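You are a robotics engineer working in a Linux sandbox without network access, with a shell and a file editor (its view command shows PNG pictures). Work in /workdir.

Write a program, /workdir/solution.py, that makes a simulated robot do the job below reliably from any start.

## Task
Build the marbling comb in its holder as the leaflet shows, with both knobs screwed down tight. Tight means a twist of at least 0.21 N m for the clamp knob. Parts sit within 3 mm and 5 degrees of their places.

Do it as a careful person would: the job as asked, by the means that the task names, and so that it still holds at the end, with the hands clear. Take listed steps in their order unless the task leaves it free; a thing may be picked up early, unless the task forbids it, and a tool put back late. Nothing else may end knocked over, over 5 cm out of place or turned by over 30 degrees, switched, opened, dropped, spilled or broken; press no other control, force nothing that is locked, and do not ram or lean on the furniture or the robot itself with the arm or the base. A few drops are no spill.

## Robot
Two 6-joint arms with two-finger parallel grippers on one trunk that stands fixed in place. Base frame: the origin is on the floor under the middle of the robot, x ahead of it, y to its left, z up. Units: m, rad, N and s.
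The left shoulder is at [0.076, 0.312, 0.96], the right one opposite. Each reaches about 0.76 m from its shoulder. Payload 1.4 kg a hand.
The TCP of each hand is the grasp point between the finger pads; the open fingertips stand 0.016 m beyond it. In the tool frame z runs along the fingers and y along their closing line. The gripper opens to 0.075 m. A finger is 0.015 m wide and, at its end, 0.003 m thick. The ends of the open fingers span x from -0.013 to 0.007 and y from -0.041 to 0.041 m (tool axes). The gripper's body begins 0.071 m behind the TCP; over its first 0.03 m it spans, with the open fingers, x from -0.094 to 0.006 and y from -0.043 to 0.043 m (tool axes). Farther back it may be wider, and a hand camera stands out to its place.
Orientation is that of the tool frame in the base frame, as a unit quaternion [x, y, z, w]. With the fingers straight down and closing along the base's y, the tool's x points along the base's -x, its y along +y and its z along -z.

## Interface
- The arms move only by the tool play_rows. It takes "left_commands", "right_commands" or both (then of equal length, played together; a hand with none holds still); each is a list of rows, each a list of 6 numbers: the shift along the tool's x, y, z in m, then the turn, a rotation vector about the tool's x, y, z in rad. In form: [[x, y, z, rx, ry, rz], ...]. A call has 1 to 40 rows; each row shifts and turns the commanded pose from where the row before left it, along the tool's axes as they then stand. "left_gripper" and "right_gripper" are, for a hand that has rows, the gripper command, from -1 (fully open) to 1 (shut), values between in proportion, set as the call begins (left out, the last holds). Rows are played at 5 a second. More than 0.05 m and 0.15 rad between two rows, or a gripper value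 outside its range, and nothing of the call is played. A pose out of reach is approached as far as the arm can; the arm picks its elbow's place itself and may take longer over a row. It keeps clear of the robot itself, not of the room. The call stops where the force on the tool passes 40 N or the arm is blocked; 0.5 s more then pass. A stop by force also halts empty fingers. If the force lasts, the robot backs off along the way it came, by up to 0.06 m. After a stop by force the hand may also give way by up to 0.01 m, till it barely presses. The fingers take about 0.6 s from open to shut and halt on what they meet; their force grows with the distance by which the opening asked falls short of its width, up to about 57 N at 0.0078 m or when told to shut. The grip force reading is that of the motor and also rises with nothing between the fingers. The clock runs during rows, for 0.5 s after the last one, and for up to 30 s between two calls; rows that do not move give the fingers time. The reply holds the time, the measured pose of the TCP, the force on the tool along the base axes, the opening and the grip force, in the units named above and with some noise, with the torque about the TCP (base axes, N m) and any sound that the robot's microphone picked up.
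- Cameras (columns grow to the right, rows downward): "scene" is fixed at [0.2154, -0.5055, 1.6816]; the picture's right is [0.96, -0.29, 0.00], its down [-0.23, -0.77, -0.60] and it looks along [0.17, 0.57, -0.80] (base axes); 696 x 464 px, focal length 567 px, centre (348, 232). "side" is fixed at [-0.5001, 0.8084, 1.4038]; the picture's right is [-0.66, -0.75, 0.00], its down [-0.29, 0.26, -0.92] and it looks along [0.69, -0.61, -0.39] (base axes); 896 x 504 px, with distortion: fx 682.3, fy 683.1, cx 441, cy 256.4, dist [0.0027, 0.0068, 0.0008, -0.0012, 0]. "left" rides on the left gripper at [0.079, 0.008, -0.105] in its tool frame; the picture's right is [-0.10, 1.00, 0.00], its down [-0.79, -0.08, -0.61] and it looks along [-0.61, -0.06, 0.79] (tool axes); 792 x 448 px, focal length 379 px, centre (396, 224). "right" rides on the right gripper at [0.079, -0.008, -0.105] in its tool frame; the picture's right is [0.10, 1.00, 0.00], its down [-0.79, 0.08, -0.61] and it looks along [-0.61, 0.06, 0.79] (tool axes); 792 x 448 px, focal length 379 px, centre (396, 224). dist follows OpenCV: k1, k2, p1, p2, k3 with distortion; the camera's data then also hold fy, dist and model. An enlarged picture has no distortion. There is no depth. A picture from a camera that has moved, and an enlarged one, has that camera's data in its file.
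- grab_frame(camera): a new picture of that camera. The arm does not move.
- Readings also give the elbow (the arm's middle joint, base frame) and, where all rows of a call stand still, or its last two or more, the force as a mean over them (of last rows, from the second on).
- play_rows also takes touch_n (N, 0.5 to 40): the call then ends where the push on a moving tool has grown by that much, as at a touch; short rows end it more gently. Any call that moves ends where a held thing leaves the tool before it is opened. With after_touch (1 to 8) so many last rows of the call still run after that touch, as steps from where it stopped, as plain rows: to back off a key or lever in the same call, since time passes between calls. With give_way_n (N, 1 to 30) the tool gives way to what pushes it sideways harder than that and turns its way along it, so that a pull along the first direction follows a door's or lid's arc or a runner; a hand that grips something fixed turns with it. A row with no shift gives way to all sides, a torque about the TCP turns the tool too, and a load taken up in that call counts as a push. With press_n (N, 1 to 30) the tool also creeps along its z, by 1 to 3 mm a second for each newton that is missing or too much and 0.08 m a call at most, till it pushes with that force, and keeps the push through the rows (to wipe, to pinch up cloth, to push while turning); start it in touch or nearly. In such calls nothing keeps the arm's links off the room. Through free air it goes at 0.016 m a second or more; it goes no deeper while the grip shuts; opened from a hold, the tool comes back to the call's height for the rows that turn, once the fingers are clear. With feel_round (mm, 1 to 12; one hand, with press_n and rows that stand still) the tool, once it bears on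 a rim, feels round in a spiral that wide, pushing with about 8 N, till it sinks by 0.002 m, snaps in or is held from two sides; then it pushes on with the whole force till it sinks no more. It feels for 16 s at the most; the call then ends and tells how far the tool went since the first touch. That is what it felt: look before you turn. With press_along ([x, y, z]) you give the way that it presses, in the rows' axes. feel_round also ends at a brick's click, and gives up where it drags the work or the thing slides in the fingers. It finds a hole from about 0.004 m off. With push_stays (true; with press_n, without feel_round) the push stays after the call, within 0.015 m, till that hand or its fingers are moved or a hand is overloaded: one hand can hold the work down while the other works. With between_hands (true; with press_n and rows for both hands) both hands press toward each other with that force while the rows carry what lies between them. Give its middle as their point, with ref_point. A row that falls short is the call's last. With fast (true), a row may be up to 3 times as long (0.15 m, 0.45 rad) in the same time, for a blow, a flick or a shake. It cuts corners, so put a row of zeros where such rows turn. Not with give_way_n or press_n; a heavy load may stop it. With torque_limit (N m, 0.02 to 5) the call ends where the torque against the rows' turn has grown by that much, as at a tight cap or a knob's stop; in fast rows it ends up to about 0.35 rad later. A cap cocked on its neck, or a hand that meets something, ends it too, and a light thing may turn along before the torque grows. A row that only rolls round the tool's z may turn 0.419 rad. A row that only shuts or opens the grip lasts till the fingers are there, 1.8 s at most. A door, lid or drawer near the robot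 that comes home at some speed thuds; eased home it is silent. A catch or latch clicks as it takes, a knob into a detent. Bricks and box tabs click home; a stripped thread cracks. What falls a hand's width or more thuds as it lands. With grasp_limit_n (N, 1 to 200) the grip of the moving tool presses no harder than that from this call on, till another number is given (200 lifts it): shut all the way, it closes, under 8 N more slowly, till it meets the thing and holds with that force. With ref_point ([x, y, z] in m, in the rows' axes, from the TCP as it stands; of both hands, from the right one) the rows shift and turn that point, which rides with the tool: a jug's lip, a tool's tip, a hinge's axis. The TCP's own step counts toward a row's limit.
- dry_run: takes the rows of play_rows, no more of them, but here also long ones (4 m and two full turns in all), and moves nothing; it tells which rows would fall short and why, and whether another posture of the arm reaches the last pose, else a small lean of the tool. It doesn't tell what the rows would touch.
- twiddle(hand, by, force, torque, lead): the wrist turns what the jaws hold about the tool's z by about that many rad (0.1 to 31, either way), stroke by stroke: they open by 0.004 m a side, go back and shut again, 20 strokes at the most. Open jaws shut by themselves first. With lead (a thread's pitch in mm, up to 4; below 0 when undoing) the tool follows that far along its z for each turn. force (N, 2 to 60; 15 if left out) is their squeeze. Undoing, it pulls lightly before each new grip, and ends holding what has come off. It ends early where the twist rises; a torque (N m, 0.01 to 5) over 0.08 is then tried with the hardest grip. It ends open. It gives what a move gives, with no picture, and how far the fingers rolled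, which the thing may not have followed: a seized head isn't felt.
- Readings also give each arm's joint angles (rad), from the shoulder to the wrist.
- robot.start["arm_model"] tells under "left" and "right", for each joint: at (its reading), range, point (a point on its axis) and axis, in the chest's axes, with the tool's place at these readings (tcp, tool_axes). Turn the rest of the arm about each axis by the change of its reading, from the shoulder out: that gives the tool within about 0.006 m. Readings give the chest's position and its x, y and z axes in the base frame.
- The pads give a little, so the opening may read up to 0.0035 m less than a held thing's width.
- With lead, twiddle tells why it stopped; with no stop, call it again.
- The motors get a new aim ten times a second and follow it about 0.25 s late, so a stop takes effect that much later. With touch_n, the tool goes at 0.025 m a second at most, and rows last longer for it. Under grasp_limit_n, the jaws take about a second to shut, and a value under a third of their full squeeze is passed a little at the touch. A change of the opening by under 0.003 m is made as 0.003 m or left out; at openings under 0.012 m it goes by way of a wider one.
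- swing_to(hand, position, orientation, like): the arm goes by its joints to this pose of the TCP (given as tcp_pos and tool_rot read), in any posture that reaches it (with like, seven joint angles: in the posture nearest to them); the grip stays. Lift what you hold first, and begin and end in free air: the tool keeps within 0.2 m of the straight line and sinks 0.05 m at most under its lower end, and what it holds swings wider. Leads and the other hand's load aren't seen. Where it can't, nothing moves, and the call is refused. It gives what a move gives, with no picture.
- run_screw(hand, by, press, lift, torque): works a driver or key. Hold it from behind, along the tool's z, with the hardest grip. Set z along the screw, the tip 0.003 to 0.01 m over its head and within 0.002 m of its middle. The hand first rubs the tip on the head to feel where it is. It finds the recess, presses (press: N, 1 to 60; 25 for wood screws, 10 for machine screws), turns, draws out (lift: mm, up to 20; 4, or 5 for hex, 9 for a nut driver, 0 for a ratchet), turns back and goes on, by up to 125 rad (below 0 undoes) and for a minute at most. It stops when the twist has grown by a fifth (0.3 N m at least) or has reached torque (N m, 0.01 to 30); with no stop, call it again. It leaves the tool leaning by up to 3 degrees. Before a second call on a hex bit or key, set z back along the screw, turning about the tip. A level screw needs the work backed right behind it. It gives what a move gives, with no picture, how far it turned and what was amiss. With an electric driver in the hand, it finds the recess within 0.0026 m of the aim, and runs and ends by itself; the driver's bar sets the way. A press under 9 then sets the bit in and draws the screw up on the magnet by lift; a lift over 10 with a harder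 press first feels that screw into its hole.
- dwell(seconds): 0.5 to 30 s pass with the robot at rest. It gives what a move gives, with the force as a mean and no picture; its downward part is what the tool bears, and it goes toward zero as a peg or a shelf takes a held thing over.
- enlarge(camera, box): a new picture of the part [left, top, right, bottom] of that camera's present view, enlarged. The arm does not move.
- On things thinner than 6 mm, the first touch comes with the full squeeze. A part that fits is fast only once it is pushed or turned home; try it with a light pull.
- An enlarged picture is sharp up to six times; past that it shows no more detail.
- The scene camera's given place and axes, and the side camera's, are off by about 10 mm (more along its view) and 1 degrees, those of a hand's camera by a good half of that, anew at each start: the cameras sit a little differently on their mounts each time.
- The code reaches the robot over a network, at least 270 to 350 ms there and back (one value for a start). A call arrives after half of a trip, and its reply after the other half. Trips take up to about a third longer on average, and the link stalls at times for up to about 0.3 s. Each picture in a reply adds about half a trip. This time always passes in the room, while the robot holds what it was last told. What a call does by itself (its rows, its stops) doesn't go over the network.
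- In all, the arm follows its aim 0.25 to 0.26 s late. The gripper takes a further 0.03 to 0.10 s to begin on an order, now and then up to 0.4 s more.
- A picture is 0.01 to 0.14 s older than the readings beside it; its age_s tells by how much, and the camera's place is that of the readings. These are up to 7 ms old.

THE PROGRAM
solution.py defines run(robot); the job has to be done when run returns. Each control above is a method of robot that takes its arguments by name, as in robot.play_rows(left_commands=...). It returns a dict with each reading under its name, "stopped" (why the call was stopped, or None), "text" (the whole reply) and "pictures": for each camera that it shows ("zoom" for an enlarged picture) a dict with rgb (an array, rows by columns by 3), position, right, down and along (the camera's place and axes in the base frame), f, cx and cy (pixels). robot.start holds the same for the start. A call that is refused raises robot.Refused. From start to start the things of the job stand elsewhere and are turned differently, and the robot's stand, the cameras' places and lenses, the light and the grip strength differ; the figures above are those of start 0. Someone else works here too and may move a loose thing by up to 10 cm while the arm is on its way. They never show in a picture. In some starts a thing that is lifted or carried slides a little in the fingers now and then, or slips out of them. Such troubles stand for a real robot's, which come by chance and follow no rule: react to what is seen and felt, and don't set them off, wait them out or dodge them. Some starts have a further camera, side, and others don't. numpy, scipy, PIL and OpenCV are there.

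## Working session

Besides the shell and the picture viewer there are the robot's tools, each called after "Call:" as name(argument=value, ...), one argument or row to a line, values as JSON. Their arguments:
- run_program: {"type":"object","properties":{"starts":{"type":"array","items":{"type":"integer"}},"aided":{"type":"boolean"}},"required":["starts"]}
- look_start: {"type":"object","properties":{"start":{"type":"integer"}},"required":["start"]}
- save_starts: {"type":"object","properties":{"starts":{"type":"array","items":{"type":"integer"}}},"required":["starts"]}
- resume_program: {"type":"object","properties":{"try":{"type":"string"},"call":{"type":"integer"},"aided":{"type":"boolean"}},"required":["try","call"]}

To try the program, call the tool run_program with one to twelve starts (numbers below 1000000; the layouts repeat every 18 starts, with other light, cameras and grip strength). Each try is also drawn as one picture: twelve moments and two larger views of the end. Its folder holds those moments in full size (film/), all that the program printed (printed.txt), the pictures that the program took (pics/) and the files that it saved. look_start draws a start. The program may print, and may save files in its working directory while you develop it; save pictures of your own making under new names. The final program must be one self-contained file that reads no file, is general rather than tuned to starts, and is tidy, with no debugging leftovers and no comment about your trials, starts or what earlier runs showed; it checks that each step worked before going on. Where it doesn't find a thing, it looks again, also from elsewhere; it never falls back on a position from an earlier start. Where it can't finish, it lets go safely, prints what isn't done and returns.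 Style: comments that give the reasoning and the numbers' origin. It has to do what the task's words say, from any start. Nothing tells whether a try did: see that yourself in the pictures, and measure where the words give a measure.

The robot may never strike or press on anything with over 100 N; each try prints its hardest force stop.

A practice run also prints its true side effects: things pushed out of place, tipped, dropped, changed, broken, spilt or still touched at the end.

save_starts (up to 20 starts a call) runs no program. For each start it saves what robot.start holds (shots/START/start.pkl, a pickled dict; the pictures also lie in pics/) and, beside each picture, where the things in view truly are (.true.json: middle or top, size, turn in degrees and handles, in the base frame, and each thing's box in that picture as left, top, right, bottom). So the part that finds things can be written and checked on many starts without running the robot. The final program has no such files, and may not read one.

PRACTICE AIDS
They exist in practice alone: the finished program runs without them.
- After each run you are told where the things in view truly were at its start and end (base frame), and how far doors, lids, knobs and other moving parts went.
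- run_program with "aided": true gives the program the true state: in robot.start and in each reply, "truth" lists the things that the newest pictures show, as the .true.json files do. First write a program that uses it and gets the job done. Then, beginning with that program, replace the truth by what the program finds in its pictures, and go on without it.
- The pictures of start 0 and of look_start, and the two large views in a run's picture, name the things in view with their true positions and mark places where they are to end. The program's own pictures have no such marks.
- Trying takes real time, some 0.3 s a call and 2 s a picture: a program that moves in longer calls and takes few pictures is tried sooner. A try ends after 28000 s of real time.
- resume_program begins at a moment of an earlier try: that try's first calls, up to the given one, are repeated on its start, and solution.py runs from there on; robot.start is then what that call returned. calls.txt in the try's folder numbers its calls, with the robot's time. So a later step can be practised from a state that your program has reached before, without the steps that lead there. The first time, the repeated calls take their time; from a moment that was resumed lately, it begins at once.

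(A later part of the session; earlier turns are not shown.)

Call:
run_program(
  starts=[158,176,145,147,151,154,156,159,146,152,144,150],
)

```text
start 158: the program ran to its end; ended at 2512 s after 1090 calls; force stops 0; side effects: none; picture: runs/028_start158/film.png
truly, at the start (base frame, m): thin pin middle [0.435, 0.224, 0.774], turned 90.0 degrees; thick pin middle [0.435, 0.184, 0.774], turned 90.0 degrees; thin pin middle [0.475, 0.224, 0.774], turned 90.0 degrees; guide peg middle [0.612, 0.162, 0.746], turned -151.0 degrees; thick pin middle [0.516, 0.225, 0.774], turned 90.0 degrees; thin pin middle [0.515, 0.184, 0.774], turned 90.0 degrees; thick pin middle [0.555, 0.224, 0.774], turned 90.0 degrees; thin pin middle [0.555, 0.184, 0.774], turned 90.0 degrees; thick pin middle [0.434, -0.325, 0.774], turned 90.0 degrees; thin pin middle [0.436, -0.364, 0.774], turned 90.0 degrees; guide peg middle [0.712, -0.12, 0.746], turned -32.0 degrees; thick pin middle [0.475, -0.366, 0.774], turned 90.0 degrees; thin pin middle [0.516, -0.324, 0.774], turned 90.0 degrees; thick pin middle [0.515, -0.366, 0.774], turned 90.0 degrees; thin pin middle [0.556, -0.325, 0.774], turned 90.0 degrees; cork strip middle [0.508, -0.07, 0.754], turned -90.0 degrees
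truly, at the end (base frame, m): thin pin middle [0.612, -0.068, 0.792], turned 63.0 degrees; thick pin middle [0.637, -0.052, 0.792], turned 103.0 degrees; thin pin middle [0.612, 0.033, 0.792], turned 79.0 degrees; guide peg middle [0.624, 0.084, 0.801], turned 46.0 degrees; thick pin middle [0.637, -0.018, 0.792], turned 71.0 degrees; thin pin middle [0.612, -0.001, 0.792], turned 71.0 degrees; thick pin middle [0.636, 0.016, 0.792], turned 73.0 degrees; thin pin middle [0.612, -0.035, 0.792], turned 75.0 degrees; thick pin middle [0.636, -0.086, 0.792], turned 166.0 degrees; thin pin middle [0.612, -0.102, 0.792], turned 154.0 degrees; guide peg middle [0.624, -0.222, 0.801], turned -165.0 degrees; thick pin middle [0.636, -0.12, 0.792], turned 105.0 degrees; thin pin middle [0.612, -0.137, 0.792], turned 112.0 degrees; thick pin middle [0.636, -0.154, 0.792], turned 106.0 degrees; thin pin middle [0.611, -0.17, 0.792], turned 109.0 degrees; cork strip middle [0.625, -0.068, 0.825], turned -90.0 degrees
The comb is built and both knobs are tight.

start 176: the program crashed; ended at 3301 s after 1337 calls; force stops 0; side effects: none; picture: runs/028_start176/film.png
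truly, at the start (base frame, m): thin pin middle [0.435, 0.224, 0.774], turned 90.0 degrees; thick pin middle [0.435, 0.184, 0.774], turned 90.0 degrees; thin pin middle [0.475, 0.224, 0.774], turned 90.0 degrees; guide peg middle [0.612, 0.162, 0.746], turned -151.0 degrees; thick pin middle [0.516, 0.225, 0.774], turned 90.0 degrees; thin pin middle [0.515, 0.184, 0.774], turned 90.0 degrees; thick pin middle [0.555, 0.224, 0.774], turned 90.0 degrees; thin pin middle [0.555, 0.184, 0.774], turned 90.0 degrees; thick pin middle [0.434, -0.325, 0.774], turned 90.0 degrees; thin pin middle [0.436, -0.364, 0.774], turned 90.0 degrees; guide peg middle [0.712, -0.12, 0.746], turned -32.0 degrees; thick pin middle [0.475, -0.366, 0.774], turned 90.0 degrees; thin pin middle [0.516, -0.324, 0.774], turned 90.0 degrees; thick pin middle [0.515, -0.366, 0.774], turned 90.0 degrees; thin pin middle [0.556, -0.325, 0.774], turned 90.0 degrees; cork strip middle [0.508, -0.07, 0.754], turned -90.0 degrees
truly, at the end (base frame, m): thin pin middle [0.612, -0.07, 0.792], turned 69.0 degrees; thick pin middle [0.637, -0.054, 0.792], turned 1.0 degrees; thin pin middle [0.612, 0.031, 0.792], turned 75.0 degrees; guide peg middle [0.612, 0.162, 0.746], turned -151.0 degrees; thick pin middle [0.637, -0.02, 0.792], turned 76.0 degrees; thin pin middle [0.612, -0.002, 0.792], turned 75.0 degrees; thick pin middle [0.637, 0.014, 0.792], turned 129.0 degrees; thin pin middle [0.612, -0.036, 0.792], turned 78.0 degrees; thick pin middle [0.637, -0.088, 0.792], turned -136.0 degrees; thin pin middle [0.612, -0.104, 0.792], turned 148.0 degrees; guide peg middle [0.733, -0.265, 0.746], turned 179.0 degrees; thick pin middle [0.637, -0.122, 0.792], turned 104.0 degrees; thin pin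 middle [0.612, -0.172, 0.792], turned 112.0 degrees; thick pin middle [0.637, -0.155, 0.792], turned 105.0 degrees; thin pin middle [0.612, -0.139, 0.792], turned 109.0 degrees; cork strip middle [0.628, -0.071, 0.838], turned -92.0 degrees
Trouble: a thin pin is not where it was.
Trouble: a clamp bar is out of reach.
Trouble: a clamp bar is out of reach.
Trouble: a clamp bar is out of reach.
Trouble: a clamp bar is out of reach.
Trouble: a clamp bar is out of reach.
Trouble: a clamp bar is out of reach.
GIVEN UP 13
Trouble: a clamp bar is out of reach.
Trouble: a clamp bar is out of reach.
Trouble: a clamp bar is out of reach.
Trouble: a clamp bar is out of reach.
Trouble: a clamp bar is out of reach.
Trouble: a clamp bar is out of reach.
GIVEN UP 14
Trouble: a knob is not in the hand as it should be.
Traceback (most recent call last):
  File "solution.py", line 2594, in run
    left = builder.build()
  File "solution.py", line 2570, in build
    if not (ready and self.persist(step, Thing(shape, self.holder.pose @ Pose(np.array(at) * MM)))):
                      ~~~~~~~~~~~~^^^^^^^^^^^^^^^^^^^^^^^^^^^^^^^^^^^^^^^^^^^^^^^^^^^^^^^^^^^^^^^^
  File "solution.py", line 2545, in persist
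    self.recover(*place)
    ~~~~~~~~~~~~^^^^^^^^
  File "solution.py", line 2537, in recover
    views += self.sweep(arm, 4)
  File "solution.py", line 1326, in sweep
    self.go(arm, poses[best], 0.0, hold=1)
    ~~~~~~~^^^^^^^^^^^^^^^^^^^^^^^^^^^^^^^
  File "solution.py", line 1251, in go
    stopped = arm.swing(*way, pace=min(pace, safe), opening=opening, **options)
  File "solution.py", line 922, in swing
    return self.play(aims, **options)
           ~~~~~~~~~^^^^^^^^^^^^^^^^^
  File "solution.py", line 879, in play
    if _ONLINE[0] and self.reply["clock"] > LIMIT[0]: raise TimeoutError  # DEV
                                                      ^^^^^^^^^^^^^^^^^^
TimeoutError

start 145: the program ran to its end; ended at 2321 s after 1053 calls; force stops 0; side effects: none; picture: runs/028_start145/film.png
truly, at the start (base frame, m): thin pin middle [0.478, 0.35, 0.774], turned 85.0 degrees; thick pin middle [0.474, 0.31, 0.774], turned 85.0 degrees; thin pin middle [0.518, 0.346, 0.774], turned 85.0 degrees; guide peg middle [0.477, 0.41, 0.746], turned 66.0 degrees; thick pin middle [0.559, 0.343, 0.774], turned 85.0 degrees; thin pin middle [0.554, 0.303, 0.774], turned 85.0 degrees; thick pin middle [0.597, 0.339, 0.774], turned 85.0 degrees; thin pin middle [0.594, 0.299, 0.774], turned 85.0 degrees; thick pin middle [0.432, -0.197, 0.774], turned 79.0 degrees; thin pin middle [0.426, -0.236, 0.774], turned 79.0 degrees; guide peg middle [0.373, 0.01, 0.746], turned 62.0 degrees; thick pin middle [0.464, -0.246, 0.774], turned 79.0 degrees; thin pin middle [0.512, -0.213, 0.774], turned 79.0 degrees; thick pin middle [0.503, -0.254, 0.774], turned 79.0 degrees; thin pin middle [0.552, -0.222, 0.774], turned 79.0 degrees; cork strip middle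 [0.526, 0.084, 0.754], turned -93.0 degrees
truly, at the end (base frame, m): thin pin middle [0.612, 0.183, 0.792], turned 75.0 degrees; thick pin middle [0.637, 0.166, 0.792], turned 103.0 degrees; thin pin middle [0.613, 0.15, 0.792], turned 57.0 degrees; guide peg middle [0.625, 0.234, 0.801], turned 43.0 degrees; thick pin middle [0.637, 0.132, 0.792], turned -158.0 degrees; thin pin middle [0.612, 0.082, 0.792], turned 59.0 degrees; thick pin middle [0.637, 0.098, 0.792], turned 84.0 degrees; thin pin middle [0.613, 0.116, 0.792], turned 64.0 degrees; thick pin middle [0.637, 0.03, 0.792], turned 134.0 degrees; thin pin middle [0.612, 0.047, 0.792], turned 103.0 degrees; guide peg middle [0.625, -0.071, 0.801], turned 137.0 degrees; thick pin middle [0.637, 0.064, 0.792], turned -178.0 degrees; thin pin middle [0.612, -0.02, 0.792], turned 95.0 degrees; thick pin middle [0.637, -0.004, 0.792], turned 107.0 degrees; thin pin middle [0.612, 0.014, 0.792], turned 88.0 degrees; cork strip middle [0.625, 0.082, 0.825], turned -90.0 degrees
Trouble: the right hand stopped on its way: fell short.
The comb is built and both knobs are tight.

start 147: the program ran to its end; ended at 2148 s after 963 calls; force stops 0; side effects: none; picture: runs/028_start147/film.png
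truly, at the start (base frame, m): thin pin middle [0.406, 0.364, 0.774], turned 91.0 degrees; thick pin middle [0.406, 0.324, 0.774], turned 91.0 degrees; thin pin middle [0.446, 0.365, 0.774], turned 91.0 degrees; guide peg middle [0.56, 0.069, 0.746], turned -96.0 degrees; thick pin middle [0.487, 0.366, 0.774], turned 91.0 degrees; thin pin middle [0.486, 0.325, 0.774], turned 91.0 degrees; thick pin middle [0.526, 0.366, 0.774], turned 91.0 degrees; thin pin middle [0.526, 0.326, 0.774], turned 91.0 degrees; thick pin middle [0.436, -0.203, 0.774], turned 93.0 degrees; thin pin middle [0.44, -0.242, 0.774], turned 93.0 degrees; guide peg middle [0.446, -0.292, 0.746], turned -109.0 degrees; thick pin middle [0.48, -0.242, 0.774], turned 93.0 degrees; thin pin middle [0.518, -0.198, 0.774], turned 93.0 degrees; thick pin middle [0.519, -0.24, 0.774], turned 93.0 degrees; thin pin middle [0.558, -0.196, 0.774], turned 93.0 degrees; cork strip middle [0.483, 0.071, 0.754], turned -87.0 degrees
truly, at the end (base frame, m): thin pin middle [0.613, 0.132, 0.792], turned -16.0 degrees; thick pin middle [0.638, 0.115, 0.792], turned -19.0 degrees; thin pin middle [0.613, 0.098, 0.792], turned 19.0 degrees; guide peg middle [0.626, 0.182, 0.801], turned 75.0 degrees; thick pin middle [0.638, 0.08, 0.792], turned 63.0 degrees; thin pin middle [0.613, 0.064, 0.792], turned 71.0 degrees; thick pin middle [0.637, 0.047, 0.792], turned 44.0 degrees; thin pin middle [0.613, 0.03, 0.792], turned 57.0 degrees; thick pin middle [0.637, -0.021, 0.792], turned 103.0 degrees; thin pin middle [0.613, -0.004, 0.792], turned 105.0 degrees; guide peg middle [0.625, -0.123, 0.801], turned 171.0 degrees; thick pin middle [0.637, 0.013, 0.792], turned 106.0 degrees; thin pin middle [0.612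, -0.072, 0.792], turned 102.0 degrees; thick pin middle [0.637, -0.055, 0.792], turned 104.0 degrees; thin pin middle [0.613, -0.038, 0.792], turned 121.0 degrees; cork strip middle [0.625, 0.03, 0.825], turned -90.0 degrees
The comb is built and both knobs are tight.

start 151: the program ran to its end; ended at 2591 s after 1190 calls; force stops 0; side effects: none; picture: runs/028_start151/film.png
truly, at the start (base frame, m): thin pin middle [0.344, 0.284, 0.774], turned 94.0 degrees; thick pin middle [0.347, 0.244, 0.774], turned 94.0 degrees; thin pin middle [0.384, 0.286, 0.774], turned 94.0 degrees; guide peg middle [0.563, 0.323, 0.746], turned -158.0 degrees; thick pin middle [0.425, 0.29, 0.774], turned 94.0 degrees; thin pin middle [0.427, 0.249, 0.774], turned 94.0 degrees; thick pin middle [0.464, 0.291, 0.774], turned 94.0 degrees; thin pin middle [0.466, 0.251, 0.774], turned 94.0 degrees; thick pin middle [0.437, -0.191, 0.774], turned 77.0 degrees; thin pin middle [0.429, -0.23, 0.774], turned 77.0 degrees; guide peg middle [0.305, 0.035, 0.746], turned 137.0 degrees; thick pin middle [0.467, -0.241, 0.774], turned 77.0 degrees; thin pin middle [0.516, -0.208, 0.774], turned 77.0 degrees; thick pin middle [0.506, -0.249, 0.774], turned 77.0 degrees; thin pin middle [0.556, -0.218, 0.774], turned 77.0 degrees; cork strip middle [0.461, 0.017, 0.754], turned -95.0 degrees
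truly, at the end (base frame, m): thin pin middle [0.562, -0.003, 0.792], turned 47.0 degrees; thick pin middle [0.587, 0.048, 0.792], turned 85.0 degrees; thin pin middle [0.563, 0.098, 0.792], turned 74.0 degrees; guide peg middle [0.575, 0.184, 0.801], turned 71.0 degrees; thick pin middle [0.587, 0.116, 0.792], turned 44.0 degrees; thin pin middle [0.562, 0.031, 0.792], turned 70.0 degrees; thick pin middle [0.587, 0.082, 0.792], turned 45.0 degrees; thin pin middle [0.563, 0.065, 0.792], turned 75.0 degrees; thick pin middle [0.587, -0.02, 0.792], turned 105.0 degrees; thin pin middle [0.563, 0.133, 0.792], turned 50.0 degrees; guide peg middle [0.574, -0.122, 0.801], turned 75.0 degrees; thick pin middle [0.587, 0.014, 0.792], turned 75.0 degrees; thin pin middle [0.561, -0.071, 0.792], turned 99.0 degrees; thick pin middle [0.586, -0.054, 0.792], turned 108.0 degrees; thin pin middle [0.562, -0.037, 0.792], turned 99.0 degrees; cork strip middle [0.575, 0.031, 0.825], turned -90.0 degrees
Trouble: a thick pin does not enter its hole.
Trouble: a thin pin is not in the hand as it should be.
Trouble: a guide peg is not in the hand as it should be.
Trouble: the right hand stopped on its way: fell short.
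The comb is built and both knobs are tight.

start 154: the program ran to its end; ended at 2480 s after 1167 calls; force stops 0; side effects: none; picture: runs/028_start154/film.png
truly, at the start (base frame, m): thin pin middle [0.451, 0.206, 0.774], turned 93.0 degrees; thick pin middle [0.453, 0.166, 0.774], turned 93.0 degrees; thin pin middle [0.491, 0.208, 0.774], turned 93.0 degrees; guide peg middle [0.527, 0.3, 0.746], turned 144.0 degrees; thick pin middle [0.532, 0.211, 0.774], turned 93.0 degrees; thin pin middle [0.533, 0.17, 0.774], turned 93.0 degrees; thick pin middle [0.571, 0.212, 0.774], turned 93.0 degrees; thin pin middle [0.573, 0.172, 0.774], turned 93.0 degrees; thick pin middle [0.501, -0.334, 0.774], turned 75.0 degrees; thin pin middle [0.492, -0.373, 0.774], turned 75.0 degrees; guide peg middle [0.58, -0.281, 0.746], turned 92.0 degrees; thick pin middle [0.529, -0.385, 0.774], turned 75.0 degrees; thin pin middle [0.579, -0.355, 0.774], turned 75.0 degrees; thick pin middle [0.568, -0.395, 0.774], turned 75.0 degrees; thin pin middle [0.618, -0.367, 0.774], turned 75.0 degrees; cork strip middle [0.578, -0.033, 0.754], turned -90.0 degrees
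truly, at the end (base frame, m): thin pin middle [0.662, -0.068, 0.792], turned 66.0 degrees; thick pin middle [0.687, -0.052, 0.792], turned 74.0 degrees; thin pin middle [0.662, -0.034, 0.792], turned 68.0 degrees; guide peg middle [0.675, 0.084, 0.801], turned 75.0 degrees; thick pin middle [0.687, -0.018, 0.792], turned 112.0 degrees; thin pin middle [0.663, 0.0, 0.792], turned 76.0 degrees; thick pin middle [0.687, 0.016, 0.792], turned 75.0 degrees; thin pin middle [0.663, 0.034, 0.792], turned 63.0 degrees; thick pin middle [0.687, -0.085, 0.792], turned 137.0 degrees; thin pin middle [0.661, -0.17, 0.792], turned 89.0 degrees; guide peg middle [0.674, -0.221, 0.801], turned 75.0 degrees; thick pin middle [0.686, -0.154, 0.792], turned 121.0 degrees; thin pin middle [0.662, -0.103, 0.792], turned 105.0 degrees; thick pin middle [0.687, -0.12, 0.792], turned 103.0 degrees; thin pin middle [0.662, -0.136, 0.792], turned 94.0 degrees; cork strip middle [0.675, -0.068, 0.825], turned -90.0 degrees
The comb is built and both knobs are tight.

start 156: the program crashed; ended at 3302 s after 1588 calls; force stops 0; side effects: none; picture: runs/028_start156/film.png
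truly, at the start (base frame, m): thin pin middle [0.487, 0.236, 0.774], turned 99.0 degrees; thick pin middle [0.493, 0.197, 0.774], turned 99.0 degrees; thin pin middle [0.527, 0.242, 0.774], turned 99.0 degrees; guide peg middle [0.544, 0.312, 0.746], turned 51.0 degrees; thick pin middle [0.567, 0.249, 0.774], turned 99.0 degrees; thin pin middle [0.572, 0.209, 0.774], turned 99.0 degrees; thick pin middle [0.606, 0.254, 0.774], turned 99.0 degrees; thin pin middle [0.612, 0.214, 0.774], turned 99.0 degrees; thick pin middle [0.448, -0.321, 0.774], turned 94.0 degrees; thin pin middle [0.452, -0.36, 0.774], turned 94.0 degrees; guide peg middle [0.421, -0.118, 0.746], turned 2.0 degrees; thick pin middle [0.491, -0.36, 0.774], turned 94.0 degrees; thin pin middle [0.529, -0.315, 0.774], turned 94.0 degrees; thick pin middle [0.531, -0.357, 0.774], turned 94.0 degrees; thin pin middle [0.57, -0.314, 0.774], turned 94.0 degrees; cork strip middle [0.563, -0.112, 0.754], turned -93.0 degrees
truly, at the end (base frame, m): thin pin middle [0.663, -0.07, 0.792], turned 70.0 degrees; thick pin middle [0.688, -0.054, 0.792], turned 96.0 degrees; thin pin middle [0.663, -0.036, 0.792], turned 68.0 degrees; guide peg middle [0.676, 0.083, 0.801], turned 63.0 degrees; thick pin middle [0.688, -0.02, 0.792], turned 39.0 degrees; thin pin middle [0.663, 0.032, 0.792], turned 105.0 degrees; thick pin middle [0.688, 0.014, 0.792], turned -28.0 degrees; thin pin middle [0.663, -0.002, 0.792], turned 88.0 degrees; thick pin middle [0.689, -0.087, 0.792], turned 176.0 degrees; thin pin middle [0.664, -0.104, 0.792], turned 82.0 degrees; guide peg middle [0.676, -0.223, 0.801], turned 105.0 degrees; thick pin middle [0.689, -0.121, 0.792], turned 77.0 degrees; thin pin middle [0.664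, -0.138, 0.792], turned 158.0 degrees; thick pin middle [0.688, -0.156, 0.792], turned 106.0 degrees; thin pin middle [0.664, -0.173, 0.792], turned -163.0 degrees; cork strip middle [0.676, -0.07, 0.825], turned 90.0 degrees
Trouble: a thin pin does not enter its hole.
Trouble: a thin pin does not enter its hole.
Trouble: a thin pin does not enter its hole.
Trouble: a cork strip has slipped out of the fingers.
Trouble: a cork strip is not where it was.
Trouble: a clamp bar is not where it was.
Traceback (most recent call last):
  File "solution.py", line 2594, in run
    left = builder.build()
  File "solution.py", line 2570, in build
    if not (ready and self.persist(step, Thing(shape, self.holder.pose @ Pose(np.array(at) * MM)))):
                      ~~~~~~~~~~~~^^^^^^^^^^^^^^^^^^^^^^^^^^^^^^^^^^^^^^^^^^^^^^^^^^^^^^^^^^^^^^^^
  File "solution.py", line 2546, in persist
    step(*place)
    ~~~~^^^^^^^^
  File "solution.py", line 2367, in screw_on
    self.tighten(place)
    ~~~~~~~~~~~~^^^^^^^
  File "solution.py", line 2437, in tighten
    first = swing_back()
  File "solution.py", line 2416, in swing_back
    arm.play([arm.aim] * 3 + arc(heading(), first), KNOB_OPENING, hold=2)
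    ~~~~~~~~^^^^^^^^^^^^^^^^^^^^^^^^^^^^^^^^^^^^^^^^^^^^^^^^^^^^^^^^^^^^^
  File "solution.py", line 879, in play
    if _ONLINE[0] and self.reply["clock"] > LIMIT[0]: raise TimeoutError  # DEV
                                                      ^^^^^^^^^^^^^^^^^^
TimeoutError

start 159: the program ran to its end; ended at 1885 s after 887 calls; force stops 0; side effects: none; picture: runs/028_start159/film.png
truly, at the start (base frame, m): thin pin middle [0.451, 0.241, 0.774], turned 90.0 degrees; thick pin middle [0.451, 0.201, 0.774], turned 90.0 degrees; thin pin middle [0.491, 0.241, 0.774], turned 90.0 degrees; guide peg middle [0.368, 0.074, 0.746], turned 157.0 degrees; thick pin middle [0.533, 0.242, 0.774], turned 90.0 degrees; thin pin middle [0.531, 0.201, 0.774], turned 90.0 degrees; thick pin middle [0.571, 0.241, 0.774], turned 90.0 degrees; thin pin middle [0.571, 0.201, 0.774], turned 90.0 degrees; thick pin middle [0.471, -0.301, 0.774], turned 98.0 degrees; thin pin middle [0.478, -0.339, 0.774], turned 98.0 degrees; guide peg middle [0.391, -0.245, 0.746], turned -14.0 degrees; thick pin middle [0.517, -0.336, 0.774], turned 98.0 degrees; thin pin middle [0.552, -0.289, 0.774], turned 98.0 degrees; thick pin middle [0.557, -0.331, 0.774], turned 98.0 degrees; thin pin middle [0.592, -0.284, 0.774], turned 98.0 degrees; cork strip middle [0.505, 0.001, 0.754], turned -91.0 degrees
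truly, at the end (base frame, m): thin pin middle [0.611, 0.083, 0.792], turned 53.0 degrees; thick pin middle [0.636, -0.002, 0.792], turned 45.0 degrees; thin pin middle [0.611, 0.049, 0.792], turned 77.0 degrees; guide peg middle [0.623, 0.134, 0.801], turned 15.0 degrees; thick pin middle [0.636, 0.032, 0.792], turned 73.0 degrees; thin pin middle [0.612, 0.015, 0.792], turned 67.0 degrees; thick pin middle [0.636, 0.066, 0.792], turned 66.0 degrees; thin pin middle [0.612, -0.019, 0.792], turned 77.0 degrees; thick pin middle [0.636, -0.036, 0.792], turned 76.0 degrees; thin pin middle [0.612, -0.053, 0.792], turned 124.0 degrees; guide peg middle [0.624, -0.172, 0.801], turned 129.0 degrees; thick pin middle [0.636, -0.103, 0.792], turned 135.0 degrees; thin pin middle [0.611, -0.087, 0.792], turned 117.0 degrees; thick pin middle [0.636, -0.07, 0.792], turned -136.0 degrees; thin pin middle [0.611, -0.12, 0.792], turned 115.0 degrees; cork strip middle [0.624, -0.018, 0.825], turned -90.0 degrees
The comb is built and both knobs are tight.

start 146: the program ran to its end; ended at 2013 s after 919 calls; force stops 0; side effects: none; picture: runs/028_start146/film.png
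truly, at the start (base frame, m): thin pin middle [0.481, 0.295, 0.774], turned 67.0 degrees; thick pin middle [0.466, 0.258, 0.774], turned 67.0 degrees; thin pin middle [0.518, 0.28, 0.774], turned 67.0 degrees; guide peg middle [0.503, -0.067, 0.746], turned 113.0 degrees; thick pin middle [0.557, 0.264, 0.774], turned 67.0 degrees; thin pin middle [0.54, 0.227, 0.774], turned 67.0 degrees; thick pin middle [0.592, 0.249, 0.774], turned 67.0 degrees; thin pin middle [0.577, 0.212, 0.774], turned 67.0 degrees; thick pin middle [0.485, -0.317, 0.774], turned 100.0 degrees; thin pin middle [0.493, -0.355, 0.774], turned 100.0 degrees; guide peg middle [0.714, -0.304, 0.746], turned -160.0 degrees; thick pin middle [0.532, -0.35, 0.774], turned 100.0 degrees; thin pin middle [0.565, -0.302, 0.774], turned 100.0 degrees; thick pin middle [0.571, -0.343, 0.774], turned 100.0 degrees; thin pin middle [0.605, -0.296, 0.774], turned 100.0 degrees; cork strip middle [0.438, -0.031, 0.754], turned -85.0 degrees
truly, at the end (base frame, m): thin pin middle [0.562, 0.033, 0.792], turned 46.0 degrees; thick pin middle [0.587, 0.016, 0.792], turned 104.0 degrees; thin pin middle [0.562, -0.001, 0.792], turned 16.0 degrees; guide peg middle [0.574, 0.084, 0.801], turned 105.0 degrees; thick pin middle [0.587, -0.018, 0.792], turned 45.0 degrees; thin pin middle [0.562, -0.069, 0.792], turned 43.0 degrees; thick pin middle [0.586, -0.052, 0.792], turned 15.0 degrees; thin pin middle [0.561, -0.035, 0.792], turned 45.0 degrees; thick pin middle [0.586, -0.085, 0.792], turned -165.0 degrees; thin pin middle [0.561, -0.17, 0.792], turned 108.0 degrees; guide peg middle [0.574, -0.221, 0.801], turned -132.0 degrees; thick pin middle [0.586, -0.119, 0.792], turned -46.0 degrees; thin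 pin middle [0.562, -0.137, 0.792], turned 107.0 degrees; thick pin middle [0.586, -0.154, 0.792], turned 105.0 degrees; thin pin middle [0.562, -0.103, 0.792], turned 122.0 degrees; cork strip middle [0.574, -0.068, 0.825], turned -90.0 degrees
The comb is built and both knobs are tight.

start 152: the program ran to its end; ended at 2165 s after 969 calls; force stops 0; side effects: none; picture: runs/028_start152/film.png
truly, at the start (base frame, m): thin pin middle [0.403, 0.379, 0.774], turned 95.0 degrees; thick pin middle [0.406, 0.339, 0.774], turned 95.0 degrees; thin pin middle [0.442, 0.383, 0.774], turned 95.0 degrees; guide peg middle [0.577, 0.456, 0.746], turned -91.0 degrees; thick pin middle [0.483, 0.387, 0.774], turned 95.0 degrees; thin pin middle [0.486, 0.346, 0.774], turned 95.0 degrees; thick pin middle [0.522, 0.389, 0.774], turned 95.0 degrees; thin pin middle [0.525, 0.35, 0.774], turned 95.0 degrees; thick pin middle [0.368, -0.182, 0.774], turned 108.0 degrees; thin pin middle [0.381, -0.219, 0.774], turned 108.0 degrees; guide peg middle [0.652, -0.064, 0.746], turned 117.0 degrees; thick pin middle [0.419, -0.208, 0.774], turned 108.0 degrees; thin pin middle [0.445, -0.156, 0.774], turned 108.0 degrees; thick pin middle [0.457, -0.196, 0.774], turned 108.0 degrees; thin pin middle [0.484, -0.145, 0.774], turned 108.0 degrees; cork strip middle [0.473, 0.06, 0.754], turned -84.0 degrees
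truly, at the end (base frame, m): thin pin middle [0.563, 0.183, 0.792], turned 15.0 degrees; thick pin middle [0.588, 0.165, 0.792], turned -19.0 degrees; thin pin middle [0.563, 0.149, 0.792], turned 63.0 degrees; guide peg middle [0.576, 0.233, 0.801], turned 104.0 degrees; thick pin middle [0.588, 0.132, 0.792], turned 75.0 degrees; thin pin middle [0.563, 0.081, 0.792], turned 60.0 degrees; thick pin middle [0.587, 0.098, 0.792], turned 78.0 degrees; thin pin middle [0.563, 0.115, 0.792], turned 61.0 degrees; thick pin middle [0.587, 0.03, 0.792], turned 135.0 degrees; thin pin middle [0.562, 0.047, 0.792], turned 147.0 degrees; guide peg middle [0.574, -0.072, 0.801], turned 103.0 degrees; thick pin middle [0.587, -0.004, 0.792], turned 128.0 degrees; thin pin middle [0.562, 0.013, 0.792], turned 129.0 degrees; thick pin middle [0.587, 0.064, 0.792], turned 138.0 degrees; thin pin middle [0.562, -0.021, 0.792], turned 117.0 degrees; cork strip middle [0.575, 0.081, 0.825], turned -90.0 degrees
Trouble: the right hand stopped on its way: fell short.
The comb is built and both knobs are tight.

start 144: the program ran to its end; ended at 2016 s after 907 calls; force stops 0; side effects: none; picture: runs/028_start144/film.png
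truly, at the start (base frame, m): thin pin middle [0.361, 0.326, 0.774], turned 105.0 degrees; thick pin middle [0.371, 0.288, 0.774], turned 105.0 degrees; thin pin middle [0.4, 0.337, 0.774], turned 105.0 degrees; guide peg middle [0.594, 0.235, 0.751], turned 132.0 degrees; thick pin middle [0.439, 0.348, 0.774], turned 105.0 degrees; thin pin middle [0.449, 0.309, 0.774], turned 105.0 degrees; thick pin middle [0.477, 0.358, 0.774], turned 105.0 degrees; thin pin middle [0.487, 0.319, 0.774], turned 105.0 degrees; thick pin middle [0.478, -0.228, 0.774], turned 96.0 degrees; thin pin middle [0.484, -0.267, 0.774], turned 96.0 degrees; guide peg middle [0.37, -0.21, 0.746], turned -20.0 degrees; thick pin middle [0.523, -0.265, 0.774], turned 96.0 degrees; thin pin middle [0.559, -0.22, 0.774], turned 96.0 degrees; thick pin middle [0.563, -0.261, 0.774], turned 96.0 degrees; thin pin middle [0.6, -0.217, 0.774], turned 96.0 degrees; cork strip middle [0.464, -0.007, 0.754], turned -98.0 degrees
truly, at the end (base frame, m): thin pin middle [0.561, 0.099, 0.792], turned 93.0 degrees; thick pin middle [0.586, 0.082, 0.792], turned 75.0 degrees; thin pin middle [0.561, 0.133, 0.792], turned 135.0 degrees; guide peg middle [0.574, 0.184, 0.801], turned -56.0 degrees; thick pin middle [0.586, 0.116, 0.792], turned 135.0 degrees; thin pin middle [0.562, 0.065, 0.792], turned 105.0 degrees; thick pin middle [0.587, 0.048, 0.792], turned 75.0 degrees; thin pin middle [0.562, 0.031, 0.792], turned 71.0 degrees; thick pin middle [0.587, 0.014, 0.792], turned 135.0 degrees; thin pin middle [0.562, -0.003, 0.792], turned 104.0 degrees; guide peg middle [0.574, -0.122, 0.801], turned 105.0 degrees; thick pin middle [0.587, -0.054, 0.792], turned 165.0 degrees; thin pin middle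 [0.562, -0.071, 0.792], turned 105.0 degrees; thick pin middle [0.587, -0.02, 0.792], turned 117.0 degrees; thin pin middle [0.562, -0.037, 0.792], turned 112.0 degrees; cork strip middle [0.575, 0.031, 0.825], turned -90.0 degrees
Trouble: a thick pin is not where it was.
The comb is built and both knobs are tight.

start 150: the program ran to its end; ended at 2324 s after 1032 calls; force stops 0; side effects: none; picture: runs/028_start150/film.png
truly, at the start (base frame, m): thin pin middle [0.435, 0.274, 0.774], turned 90.0 degrees; thick pin middle [0.435, 0.234, 0.774], turned 90.0 degrees; thin pin middle [0.475, 0.274, 0.774], turned 90.0 degrees; guide peg middle [0.555, -0.065, 0.746], turned 122.0 degrees; thick pin middle [0.516, 0.275, 0.774], turned 90.0 degrees; thin pin middle [0.515, 0.234, 0.774], turned 90.0 degrees; thick pin middle [0.555, 0.274, 0.774], turned 90.0 degrees; thin pin middle [0.555, 0.234, 0.774], turned 90.0 degrees; thick pin middle [0.434, -0.275, 0.774], turned 90.0 degrees; thin pin middle [0.435, -0.314, 0.774], turned 90.0 degrees; guide peg middle [0.677, -0.329, 0.746], turned 32.0 degrees; thick pin middle [0.475, -0.316, 0.774], turned 90.0 degrees; thin pin middle [0.516, -0.274, 0.774], turned 90.0 degrees; thick pin middle [0.515, -0.316, 0.774], turned 90.0 degrees; thin pin middle [0.556, -0.275, 0.774], turned 90.0 degrees; cork strip middle [0.508, -0.02, 0.754], turned -90.0 degrees
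truly, at the end (base frame, m): thin pin middle [0.613, 0.084, 0.792], turned 106.0 degrees; thick pin middle [0.638, -0.002, 0.792], turned -10.0 degrees; thin pin middle [0.613, 0.05, 0.792], turned 45.0 degrees; guide peg middle [0.625, 0.134, 0.801], turned 164.0 degrees; thick pin middle [0.637, 0.066, 0.792], turned 18.0 degrees; thin pin middle [0.613, -0.019, 0.792], turned 73.0 degrees; thick pin middle [0.637, 0.032, 0.792], turned 105.0 degrees; thin pin middle [0.613, 0.015, 0.792], turned 59.0 degrees; thick pin middle [0.637, -0.036, 0.792], turned 46.0 degrees; thin pin middle [0.612, -0.052, 0.792], turned 72.0 degrees; guide peg middle [0.624, -0.171, 0.801], turned -74.0 degrees; thick pin middle [0.637, -0.07, 0.792], turned 75.0 degrees; thin pin middle [0.612, -0.12, 0.792], turned 90.0 degrees; thick pin middle [0.637, -0.103, 0.792], turned 106.0 degrees; thin pin middle [0.612, -0.087, 0.792], turned 106.0 degrees; cork strip middle [0.625, -0.018, 0.825], turned -90.0 degrees
The comb is built and both knobs are tight.
```

```bash
cd /workdir; for s in 158 176 145 147 151 154 156 159 146 152 144 150; do echo "== $s"; grep -E "TROUBLE|GIVEN|^END" runs/028_start$s/log.txt | cut -c1-220; done; cat dev/ev.sh
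```

```text
== 158
END [] 2511.8 393 241
== 176
TROUBLE a thin pin is not where it was persist:2546/insert:2213/fetch_for:2095/fetch:2041/inspect:1715
TROUBLE a clamp bar is out of reach persist:2546/insert:2213/fetch_for:2095/fetch:2047/rake:2013/fetch:2050
TROUBLE a clamp bar is out of reach persist:2546/insert:2213/fetch_for:2095/fetch:2047/rake:2013/fetch:2050
TROUBLE a clamp bar is out of reach persist:2546/insert:2213/fetch_for:2095/fetch:2047/rake:2013/fetch:2050
TROUBLE a clamp bar is out of reach persist:2546/insert:2213/fetch_for:2095/fetch:2047/rake:2013/fetch:2050
TROUBLE a clamp bar is out of reach persist:2546/insert:2213/fetch_for:2095/fetch:2047/rake:2013/fetch:2050
TROUBLE a clamp bar is out of reach persist:2546/insert:2213/fetch_for:2095/fetch:2047/rake:2013/fetch:2050
GIVEN UP 13
TROUBLE a clamp bar is out of reach persist:2546/insert:2213/fetch_for:2095/fetch:2047/rake:2013/fetch:2050
TROUBLE a clamp bar is out of reach persist:2546/insert:2213/fetch_for:2095/fetch:2047/rake:2013/fetch:2050
TROUBLE a clamp bar is out of reach persist:2546/insert:2213/fetch_for:2095/fetch:2047/rake:2013/fetch:2050
TROUBLE a clamp bar is out of reach persist:2546/insert:2213/fetch_for:2095/fetch:2047/rake:2013/fetch:2050
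TROUBLE a clamp bar is out of reach persist:2546/insert:2213/fetch_for:2095/fetch:2047/rake:2013/fetch:2050
TROUBLE a clamp bar is out of reach persist:2546/insert:2213/fetch_for:2095/fetch:2047/rake:2013/fetch:2050
GIVEN UP 14
TROUBLE a knob is not in the hand as it should be persist:2546/screw_on:2363/lower_over:2289/sight_part:2141
== 145
TROUBLE the right hand stopped on its way: fell short persist:2546/lay:2322/fetch_strip:2315/hand_over:1846/go:1256
END [] 2320.5 272 242
== 147
END [] 2147.8 238 242
== 151
TROUBLE a thick pin does not enter its hole persist:2546/insert:2251
TROUBLE a thin pin is not in the hand as it should be persist:2546/insert:2227/sight_part:2141
TROUBLE a guide peg is not in the hand as it should be persist:2546/insert:2224/sight_part:2141
TROUBLE the right hand stopped on its way: fell short persist:2546/lay:2322/fetch_strip:2315/hand_over:1846/go:1256
END [] 2590.7 325 241
== 154
END [] 2480.1 284 242
== 156
TROUBLE a thin pin does not enter its hole persist:2546/insert:2251
TROUBLE a thin pin does not enter its hole persist:2546/insert:2251
TROUBLE a thin pin does not enter its hole persist:2546/insert:2251
TROUBLE a cork strip has slipped out of the fingers persist:2546/lay:2322/fetch_strip:2315/hand_over:1842/go:1252/check_load:867
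TROUBLE a cork strip is not where it was persist:2546/lay:2322/fetch_strip:2314/fetch:2041/inspect:1715
TROUBLE a clamp bar is not where it was persist:2546/lay:2322/fetch_strip:2314/fetch:2041/inspect:1715
== 159
END [] 1884.7 185 241
== 146
END [] 2012.8 258 241
== 152
TROUBLE the right hand stopped on its way: fell short persist:2546/insert:2213/fetch_for:2095/fetch:2041/inspect:1704/view_of:1666/go:1256
END [] 2164.5 311 242
== 144
TROUBLE a thick pin is not where it was persist:2546/insert:2213/fetch_for:2095/fetch:2041/inspect:1715
END [] 2016.2 252 241
== 150
END [] 2324.0 356 243
#!/bin/bash
# ev.sh RUN START [from] [to]: events with the number of the last view
sed -n "/${3:-CHECKPOINT survey}/,/${4:-^END}/p" /workdir/runs/$1_start$2/log.txt | grep -E "^(STEP|TROUBLE|GIVEN|inspect|took|STROKE|raked|hover|view |ROOM|END|PLAN|seated|strip|${X:-zzz})" | grep -v "took knob 31" | sed -E 's/persist:[0-9]+\///' | tr -s ' ' | cut -c1-${W:-125} | awk '/^view /{v=$2; next} {print v": "$0}'
```

```bash
cd /workdir; for s in 158 176 145 147 151 154 156 159 146 152 144 150; do echo "$s log $(date -r runs/028_start$s/log.txt +%H:%M) film $(date -r runs/028_start$s/film.png +%H:%M)"; done; ls runs/028_start176 | head -40; cat src/55_raking.py
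```

```text
158 log 00:13 film 00:00
176 log 00:21 film 00:00
145 log 23:46 film 00:00
147 log 23:56 film 00:00
151 log 00:31 film 00:00
154 log 00:27 film 00:00
156 log 00:52 film 00:00
159 log 23:14 film 00:00
146 log 23:07 film 00:00
152 log 23:40 film 00:00
144 log 23:08 film 00:00
150 log 00:02 film 00:00
calls.txt
film
film.png
kept.pkl
log.txt
pics
printed.txt
solution.py
state_done0.pkl
state_done1.pkl
state_done10.pkl
state_done11.pkl
state_done12.pkl
state_done15.pkl
state_done16.pkl
state_done17.pkl
state_done2.pkl
state_done3.pkl
state_done4.pkl
state_done5.pkl
state_done6.pkl
state_done7.pkl
state_done8.pkl
state_done9.pkl
state_near.pkl
state_on0.pkl
state_snug0.pkl
state_survey.pkl
views.pkl


# ---------------------------------------------------------------- raking
# No grip reaches a part that lies behind the holder or more than about 0.64 m from an arm. The clamp bar does,
# held by the end of its handle and hung upright from a level hand. Its lower end is called the blade here; the
# blade's frame has its origin in the middle of the near lower edge, x pointing away from the hand and z up.

BLADE = grid((0, CLAMP_THICKNESS), np.linspace(-22, 22, 7), (0, 30, 60, 90)) * MM
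# Its four sides: the way that each one faces, its middle, half its width, the blade's depth behind it, and the toil of
# pushing with it. Away from a wall a part soon slips off a narrow side, but only those get along the leaflet's foot.
FACING = np.array([180, 0, 90, -90]) * DEG
MIDDLES = np.array([(0, 0, 0), (12, 0, 0), (6, 22, 0), (6, -22, 0)]) * MM
HALF_WIDTHS, DEPTHS, TOILS = np.array([22, 22, 6, 6]) * MM, np.array([12, 12, 44, 44]) * MM, np.array([1, 1.5, 2.5, 2.5])
BLADE_HEIGHTS = {THICK: (4, 7), THIN: (4, 7), PEG: (4, 7), KNOB: (5, 13)}  # mm: it must meet a head about its middle
CHANGE_OF_HANDS = 0.3  # as much toil as raking so many metres
CELLS_X, CELLS_Y = np.arange(0.3, 0.9, 0.01), np.arange(-0.62, 0.62, 0.01)  # of charts over the table
Stroke = collections.namedtuple("Stroke", "score tool path lift end")  # path: the tool's shifts; end: where the part should get to


def read_off(chart, points):
    cells = (points[..., :2] - [CELLS_X[0], CELLS_Y[0]]) / 0.01
    return map_coordinates(chart.reshape(len(CELLS_X), -1), np.moveaxis(cells, -1, 0), order=1, mode="nearest")


def slide(free, points):
    """Parts that are pushed into something slide along it. `free` charts how far they are from touching."""
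    outward = unit(np.stack([read_off(free, points + d) - read_off(free, points - d) for d in 2 * MM * np.eye(3)], -1))
    return points - outward * np.minimum(read_off(free, points), 0)[..., None]


def hung(holds):
    """The tool's pose in the blade's frame, with the end of the bar that is on the camera's side downward."""
    upright = np.array([[0, 0, -1], [1, 0, 0], [0, -1, 0]]) @ about(2, np.pi * (holds.R[0, 1] < 0))
    return Pose(STRIP_END * MM * UP, upright) @ holds.inv


class Fetcher(Handler):
    """Gets parts into a hand from wherever they lie."""

    def toil(self, thing, takers):
        """Charts the room that a part has, and for each arm how far it must rake it till one of the takers gets it easily.

        A part moves square to the blade, and an arm can't turn the blade every way: some places are dead ends.
        """
        cells, girth = grid(CELLS_X, CELLS_Y, [self.table + 4 * MM]), GIRTH[thing.shape]
        others = [other for other in self.things([thing]) if other.shape is not CLAMP]
        free, *higher = (np.min([other.distance(cells + (z - 4) * MM * UP) for other in others], 0)
                         for z in (4, BLADE_HEIGHTS[thing.shape][1], 65))
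        x, y, _ = (self.holder.pose.inv @ cells).T
        free = np.min([free, TABLE_SIDE - 0.04 - np.abs(y), x - TABLE_FRONT - 0.03], 0) - girth  # the table's edges count as walls
        near, toil = np.flatnonzero((free > -0.015) & (norm(cells - thing.pose.p) < 0.4)), np.full(len(cells), 2.0)
        for arm in takers:
            out = (cells - arm.base)[:, :2]
            due = near[(norm(out[near]) < 0.6) & (free[near] + girth > 0.03)]
            tools = Pose(cells[due] + 0.014 * UP, hand_turn(bearing(out[due]), 40 * DEG))
            due = due[self.clearance(arm, tools, 0.04, [thing]) > 3 * MM]
            toil[due] = np.minimum(toil[due], 2 * (norm(out[due]) - 0.45).clip(0))  # the nearer, the more grips there are
        starts, ends, costs = slide(free, cells[near]), [], []
        for yaw, side in itertools.product(np.arange(-120, 121, 10) * DEG, range(4)):
            behind = level(starts, yaw + FACING[side] + np.pi)  # its x points from the part to the blade
            ends.append(slide(free, starts - 0.01 * behind.R[..., 0]))
            blade = grid(girth + np.linspace(0, DEPTHS[side] + 8 * MM, 3), np.linspace(-1, 1, 5) * HALF_WIDTHS[side], [0])
            room = [read_off(np.min(higher, 0), behind @ (blade + [0, y * HALF_WIDTHS[side], 0])).min(-1) for y in (-0.6, 0, 0.6)]
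            able = (np.max(room, 0) > 3 * MM) & (norm(ends[-1] - starts) > 8 * MM)  # pushed more squarely into a wall, it jams
            tools = Pose(behind @ np.array([girth, 0, 0]) - about(2, yaw) @ MIDDLES[side] + 0.22 * UP, hand_turn(yaw, 90 * DEG))
            cost = 0.01 * TOILS[side] * np.interp(free[near], (0, 0.015), (1.5, 1))
            costs.append([np.where(able & (arm.leeway(tools) > 0.1), cost, 2) for arm in self.arms.values()])
        toils, ends, costs = np.array([toil, toil]), np.array(ends), np.swapaxes(costs, 0, 1)
        for _ in range(60):
            for toil, cost in zip(toils, costs):
                toil[near] = np.minimum(toil[near], (cost + read_off(toil, ends)).min(0))
            toils = np.minimum(toils, toils[::-1] + CHANGE_OF_HANDS)
        return free, dict(zip(self.arms.values(), toils))

    def try_strokes(self, arm, holds, thing, free, toil, strokes):
        """For strokes given as rows of numbers: their worth, the tool's first poses and shifts, and where the part gets to."""
        yaw, lean, roll, aside, height, gap, skew, length, side = strokes.T
        start, side = np.r_[thing.pose.p[:2], self.table], side.astype(int)
        way, run_up = (about(2, yaw + FACING[side] + by)[..., 0] for by in (0, skew))  # it may come at the part aslant
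        first = start - way * GIRTH[thing.shape] - run_up * gap[:, None] + np.outer(height, UP)
        touch = MIDDLES[side] + about(2, FACING[side])[..., 1] * (aside * HALF_WIDTHS[side])[:, None]
        blades = level(first, yaw) @ Pose(R=about(1, lean) @ about(0, roll)) @ Pose(-touch)
        tools, track_ = blades @ hung(holds), [np.tile(slide(free, start[None]), (len(yaw), 1))]
        for _ in range(8):
            track_.append(slide(free, track_[-1] + way * length[:, None] / 8))
        paths, ends = np.swapaxes(np.array(track_) - track_[0] + run_up * gap[:, None], 0, 1), track_[-1]
        leeway = np.minimum(arm.leeway(tools), arm.leeway(tools + paths[:, -1]))
        # Any stroke has some worth, as it turns a part that lies awkwardly.
        worth = (read_off(toil, start[None]) - read_off(toil, ends) + 0.01).clip(0) * (leeway / 0.15).clip(0, 1)
        worth *= (1 - 0.6 * aside ** 2 - 6 * roll ** 2 - 2 * lean ** 2 - 0.1 * skew ** 2) / TOILS[side]
        guided = (side < 2) | (length < 0.04) | (read_off(free, np.array(track_[2:])).max(0) < 3 * MM)
        worth *= guided & (norm(np.diff(paths, axis=1)).min(1) > 0.1 * length)
        due = np.flatnonzero(worth > 0)
        points, others = blades[due] @ BLADE, [other for other in self.things([thing]) if other.shape is not CLAMP]
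        gaps = np.minimum(points[..., 2].min(-1) - self.table + MM, thing.distance(points).min(-1) - 2 * MM)
        for shifts in [0 * paths[due, 0]] + list(np.swapaxes(paths[due, ::2], 0, 1)):
            for other in (other for other in others if other.distance(start[None])[0] < 0.18):
                on = np.flatnonzero(gaps > 3 * MM)
                gaps[on] = np.minimum(gaps[on], other.distance(points[on] + shifts[on, None]).min(-1))
        worth[due] *= ((gaps - 3 * MM) / (4 * MM)).clip(0, 1)
        return worth, tools, paths, ends + thing.pose.p - start

    def stroke(self, arm, holds, thing, free, toil, count=30000):
        """The best of many random strokes and of others like the good ones, with any side of the blade, or None."""
        low, high = BLADE_HEIGHTS[thing.shape]
        least = np.array([-2.1, -0.2, -0.16, -0.68, low * MM, 0.008, -0.8, 0.015, 0])
        most = np.array([2.1, 0.1, 0.16, 0.68, high * MM, 0.022 + norm(thing.shape.tip), 0.8, 0.11, 3.99])
        if on_head(thing) and thing.shape is not KNOB:  # no grip turns it that far: a short stroke against its shaft fells it
            least[[4, 7]], most[[4, 7]] = (0.026, 0.03), (0.032, 0.04)
        load, without = Thing(CLAMP, holds), [thing] + [other for other in self.loose if other.shape is CLAMP]
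        strokes = RANDOM.uniform(least, most, (count, 9))
        strokes[:count // 3, -1] = 0  # the near side is the one most wanted
        for spread in (0.1, 0.05, 0):
            worth, tools, paths, ends = self.try_strokes(arm, holds, thing, free, toil, strokes)
            order = np.argsort(-worth)[:min(count // 60, np.sum(worth > 0))]
            for share in (0, 1):
                order = order[self.clearance(arm, tools[order] + share * paths[order, -1], HANDLE_WIDTH * MM, without) > 3 * MM]
            if not len(order):
                return None
            alike = RANDOM.normal(strokes[order[:count // 300]].repeat(30, 0), spread * (most - least) * (np.arange(9) < 8))
            strokes = np.r_[strokes[order], alike.clip(least, most)]
        for best in np.r_[order[:10], order[10::len(order) // 20 + 1]]:
            tool, path, lifts = tools[best], paths[best], np.array([0.035, 0.06, 0.09, 0.125])
            along = tool + np.r_[0 * path[:1], path[2::3]]
            if self.clearance(arm, along, HANDLE_WIDTH * MM, without, load).min() > 2 * MM:
                # It comes straight down, and goes straight up again, from where it is well clear of all.
                above = along[::3][None] + lifts[:, None, None] * UP
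                gaps = np.array([self.clearance(arm, poses, HANDLE_WIDTH * MM, without, load).min() for poses in above])
                gaps = np.minimum(gaps, 0.018) * (arm.leeway(above).min(-1) > 0.02) * np.cumprod(gaps > 2 * MM)
                if gaps.max() > 0:
                    return Stroke(worth[best], tool, path, lifts[gaps.argmax()], ends[best])
        return None

    def raking(self, thing, free, toils):
        """For each arm and grip on the clamp bar: how well it rakes a part. The longer the bar hangs, the better."""
        grips, scores, worths = GRIPS[CLAMP], self.movable(self.find(CLAMP)), {}
        ahead = np.array([read_off(toil, thing.pose.p[None]) for toil in toils.values()])
        note("toil", ahead.ravel().round(2))  # DEV
        for (arm, toil), score in zip(toils.items(), scores):
            for k in np.flatnonzero(score):
                tool = hung(grips.poses[k])
                kind = arm, round(tool.p[2] / 0.02), round(tool.R[2, 2], 1)
                if kind not in worths:
                    stroke = tool.p[2] > 0.16 and self.stroke(arm, grips.poses[k], thing, free, toil, 9000)
                    worths[kind] = min(1, 10 * stroke.score) * (tool.p[2] / 0.23) ** 2 if stroke else 0
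                score[k] *= worths[kind]
        return scores * np.exp(8 * (ahead.min() - ahead))

    def rake(self, thing, onward):
        """Rakes a part, stroke by stroke, until it can be taken well or the other arm has to go on."""
        free, toils = self.toil(thing, [arm for arm, scores in zip(self.arms.values(), onward) if scores.any()])
        arm = self.fetch(self.find(CLAMP), self.raking(thing, free, toils))
        for _ in range(8):
            stroke = self.stroke(arm, arm.load.pose, thing, free, toils[arm])
            if stroke is None:
                break
            blade = hung(arm.load.pose).inv.p
            note("STROKE", arm.side, round(stroke.score, 3), (self.holder.pose.inv @ stroke.tool @ blade / MM + 71 * UP).round(), (stroke.path[-1] / MM).round(), round(bearing(stroke.tool.R[:, 2]) / DEG), stroke.lift, "to", (self.holder.pose.inv @ stroke.end / MM)[:2].round())  # DEV
            self.go(arm, stroke.tool + stroke.lift * UP, hold=1)
            self.descend(arm, stroke.tool, blade, 2 * MM)
            arm.play([arm.aim_for(stroke.tool + shift) for shift in [stroke.path[0] / 2, *stroke.path]], hold=2, touch_n=10)
            note("raked", ((arm.pose @ blade - stroke.tool @ blade - stroke.path[-1]) / MM).round(1))  # DEV
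            arm.shift(-6 * MM * unit(stroke.path[-1]), hold=1)
            arm.rise(stroke.lift, pace=0.3)
            arm.check_load()
            thing.pose = thing.pose + 0.75 * (stroke.end - thing.pose.p)
            self.inspect(arm, thing, arm.pose, arm.opening, norm(stroke.end - thing.pose.p) + 0.025)
            plan = self.plan(thing, onward)
            gain = read_off(toils[arm] - toils[self.other(arm)], thing.pose.p[None])[0]
            if plan and plan.score > 0.3 or gain > 0.98 * CHANGE_OF_HANDS:
                break
        self.put_away(arm)

    def fetch(self, thing, onward):
        """Gets a part into a hand, in a way that `onward` scores well. Returns the arm."""
        rakings = 2 * (thing.shape in LYING and any(other.shape is CLAMP for other in self.loose))
        for _ in range(7):
            plan = self.plan(thing, onward)
            if plan:
                self.inspect(plan.arm, thing, plan.tool, plan.width + PLAY)
            else:
                self.inspect(self.nearest(thing), thing)
            plan = self.plan(thing, onward)
            if rakings and not (plan and plan.score > 0.15):
                rakings -= 1
                self.rake(thing, onward)
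                continue
            if plan is None:
                raise Trouble(f"a {thing.shape.name} is out of reach")
            note("PLAN", thing.shape.name, plan.arm.side, round(plan.score, 2), plan.grip.inv.p / MM, (turn_vector(plan.grip.R) / DEG).round(), plan.stop and plan.stop.p)  # DEV
            self.take(thing, plan)
            if plan.stop is None:
                return plan.arm
            thing = self.set_down(plan.arm, plan.stop)
        raise Trouble(f"a {thing.shape.name} does not stay as it is set down")
```

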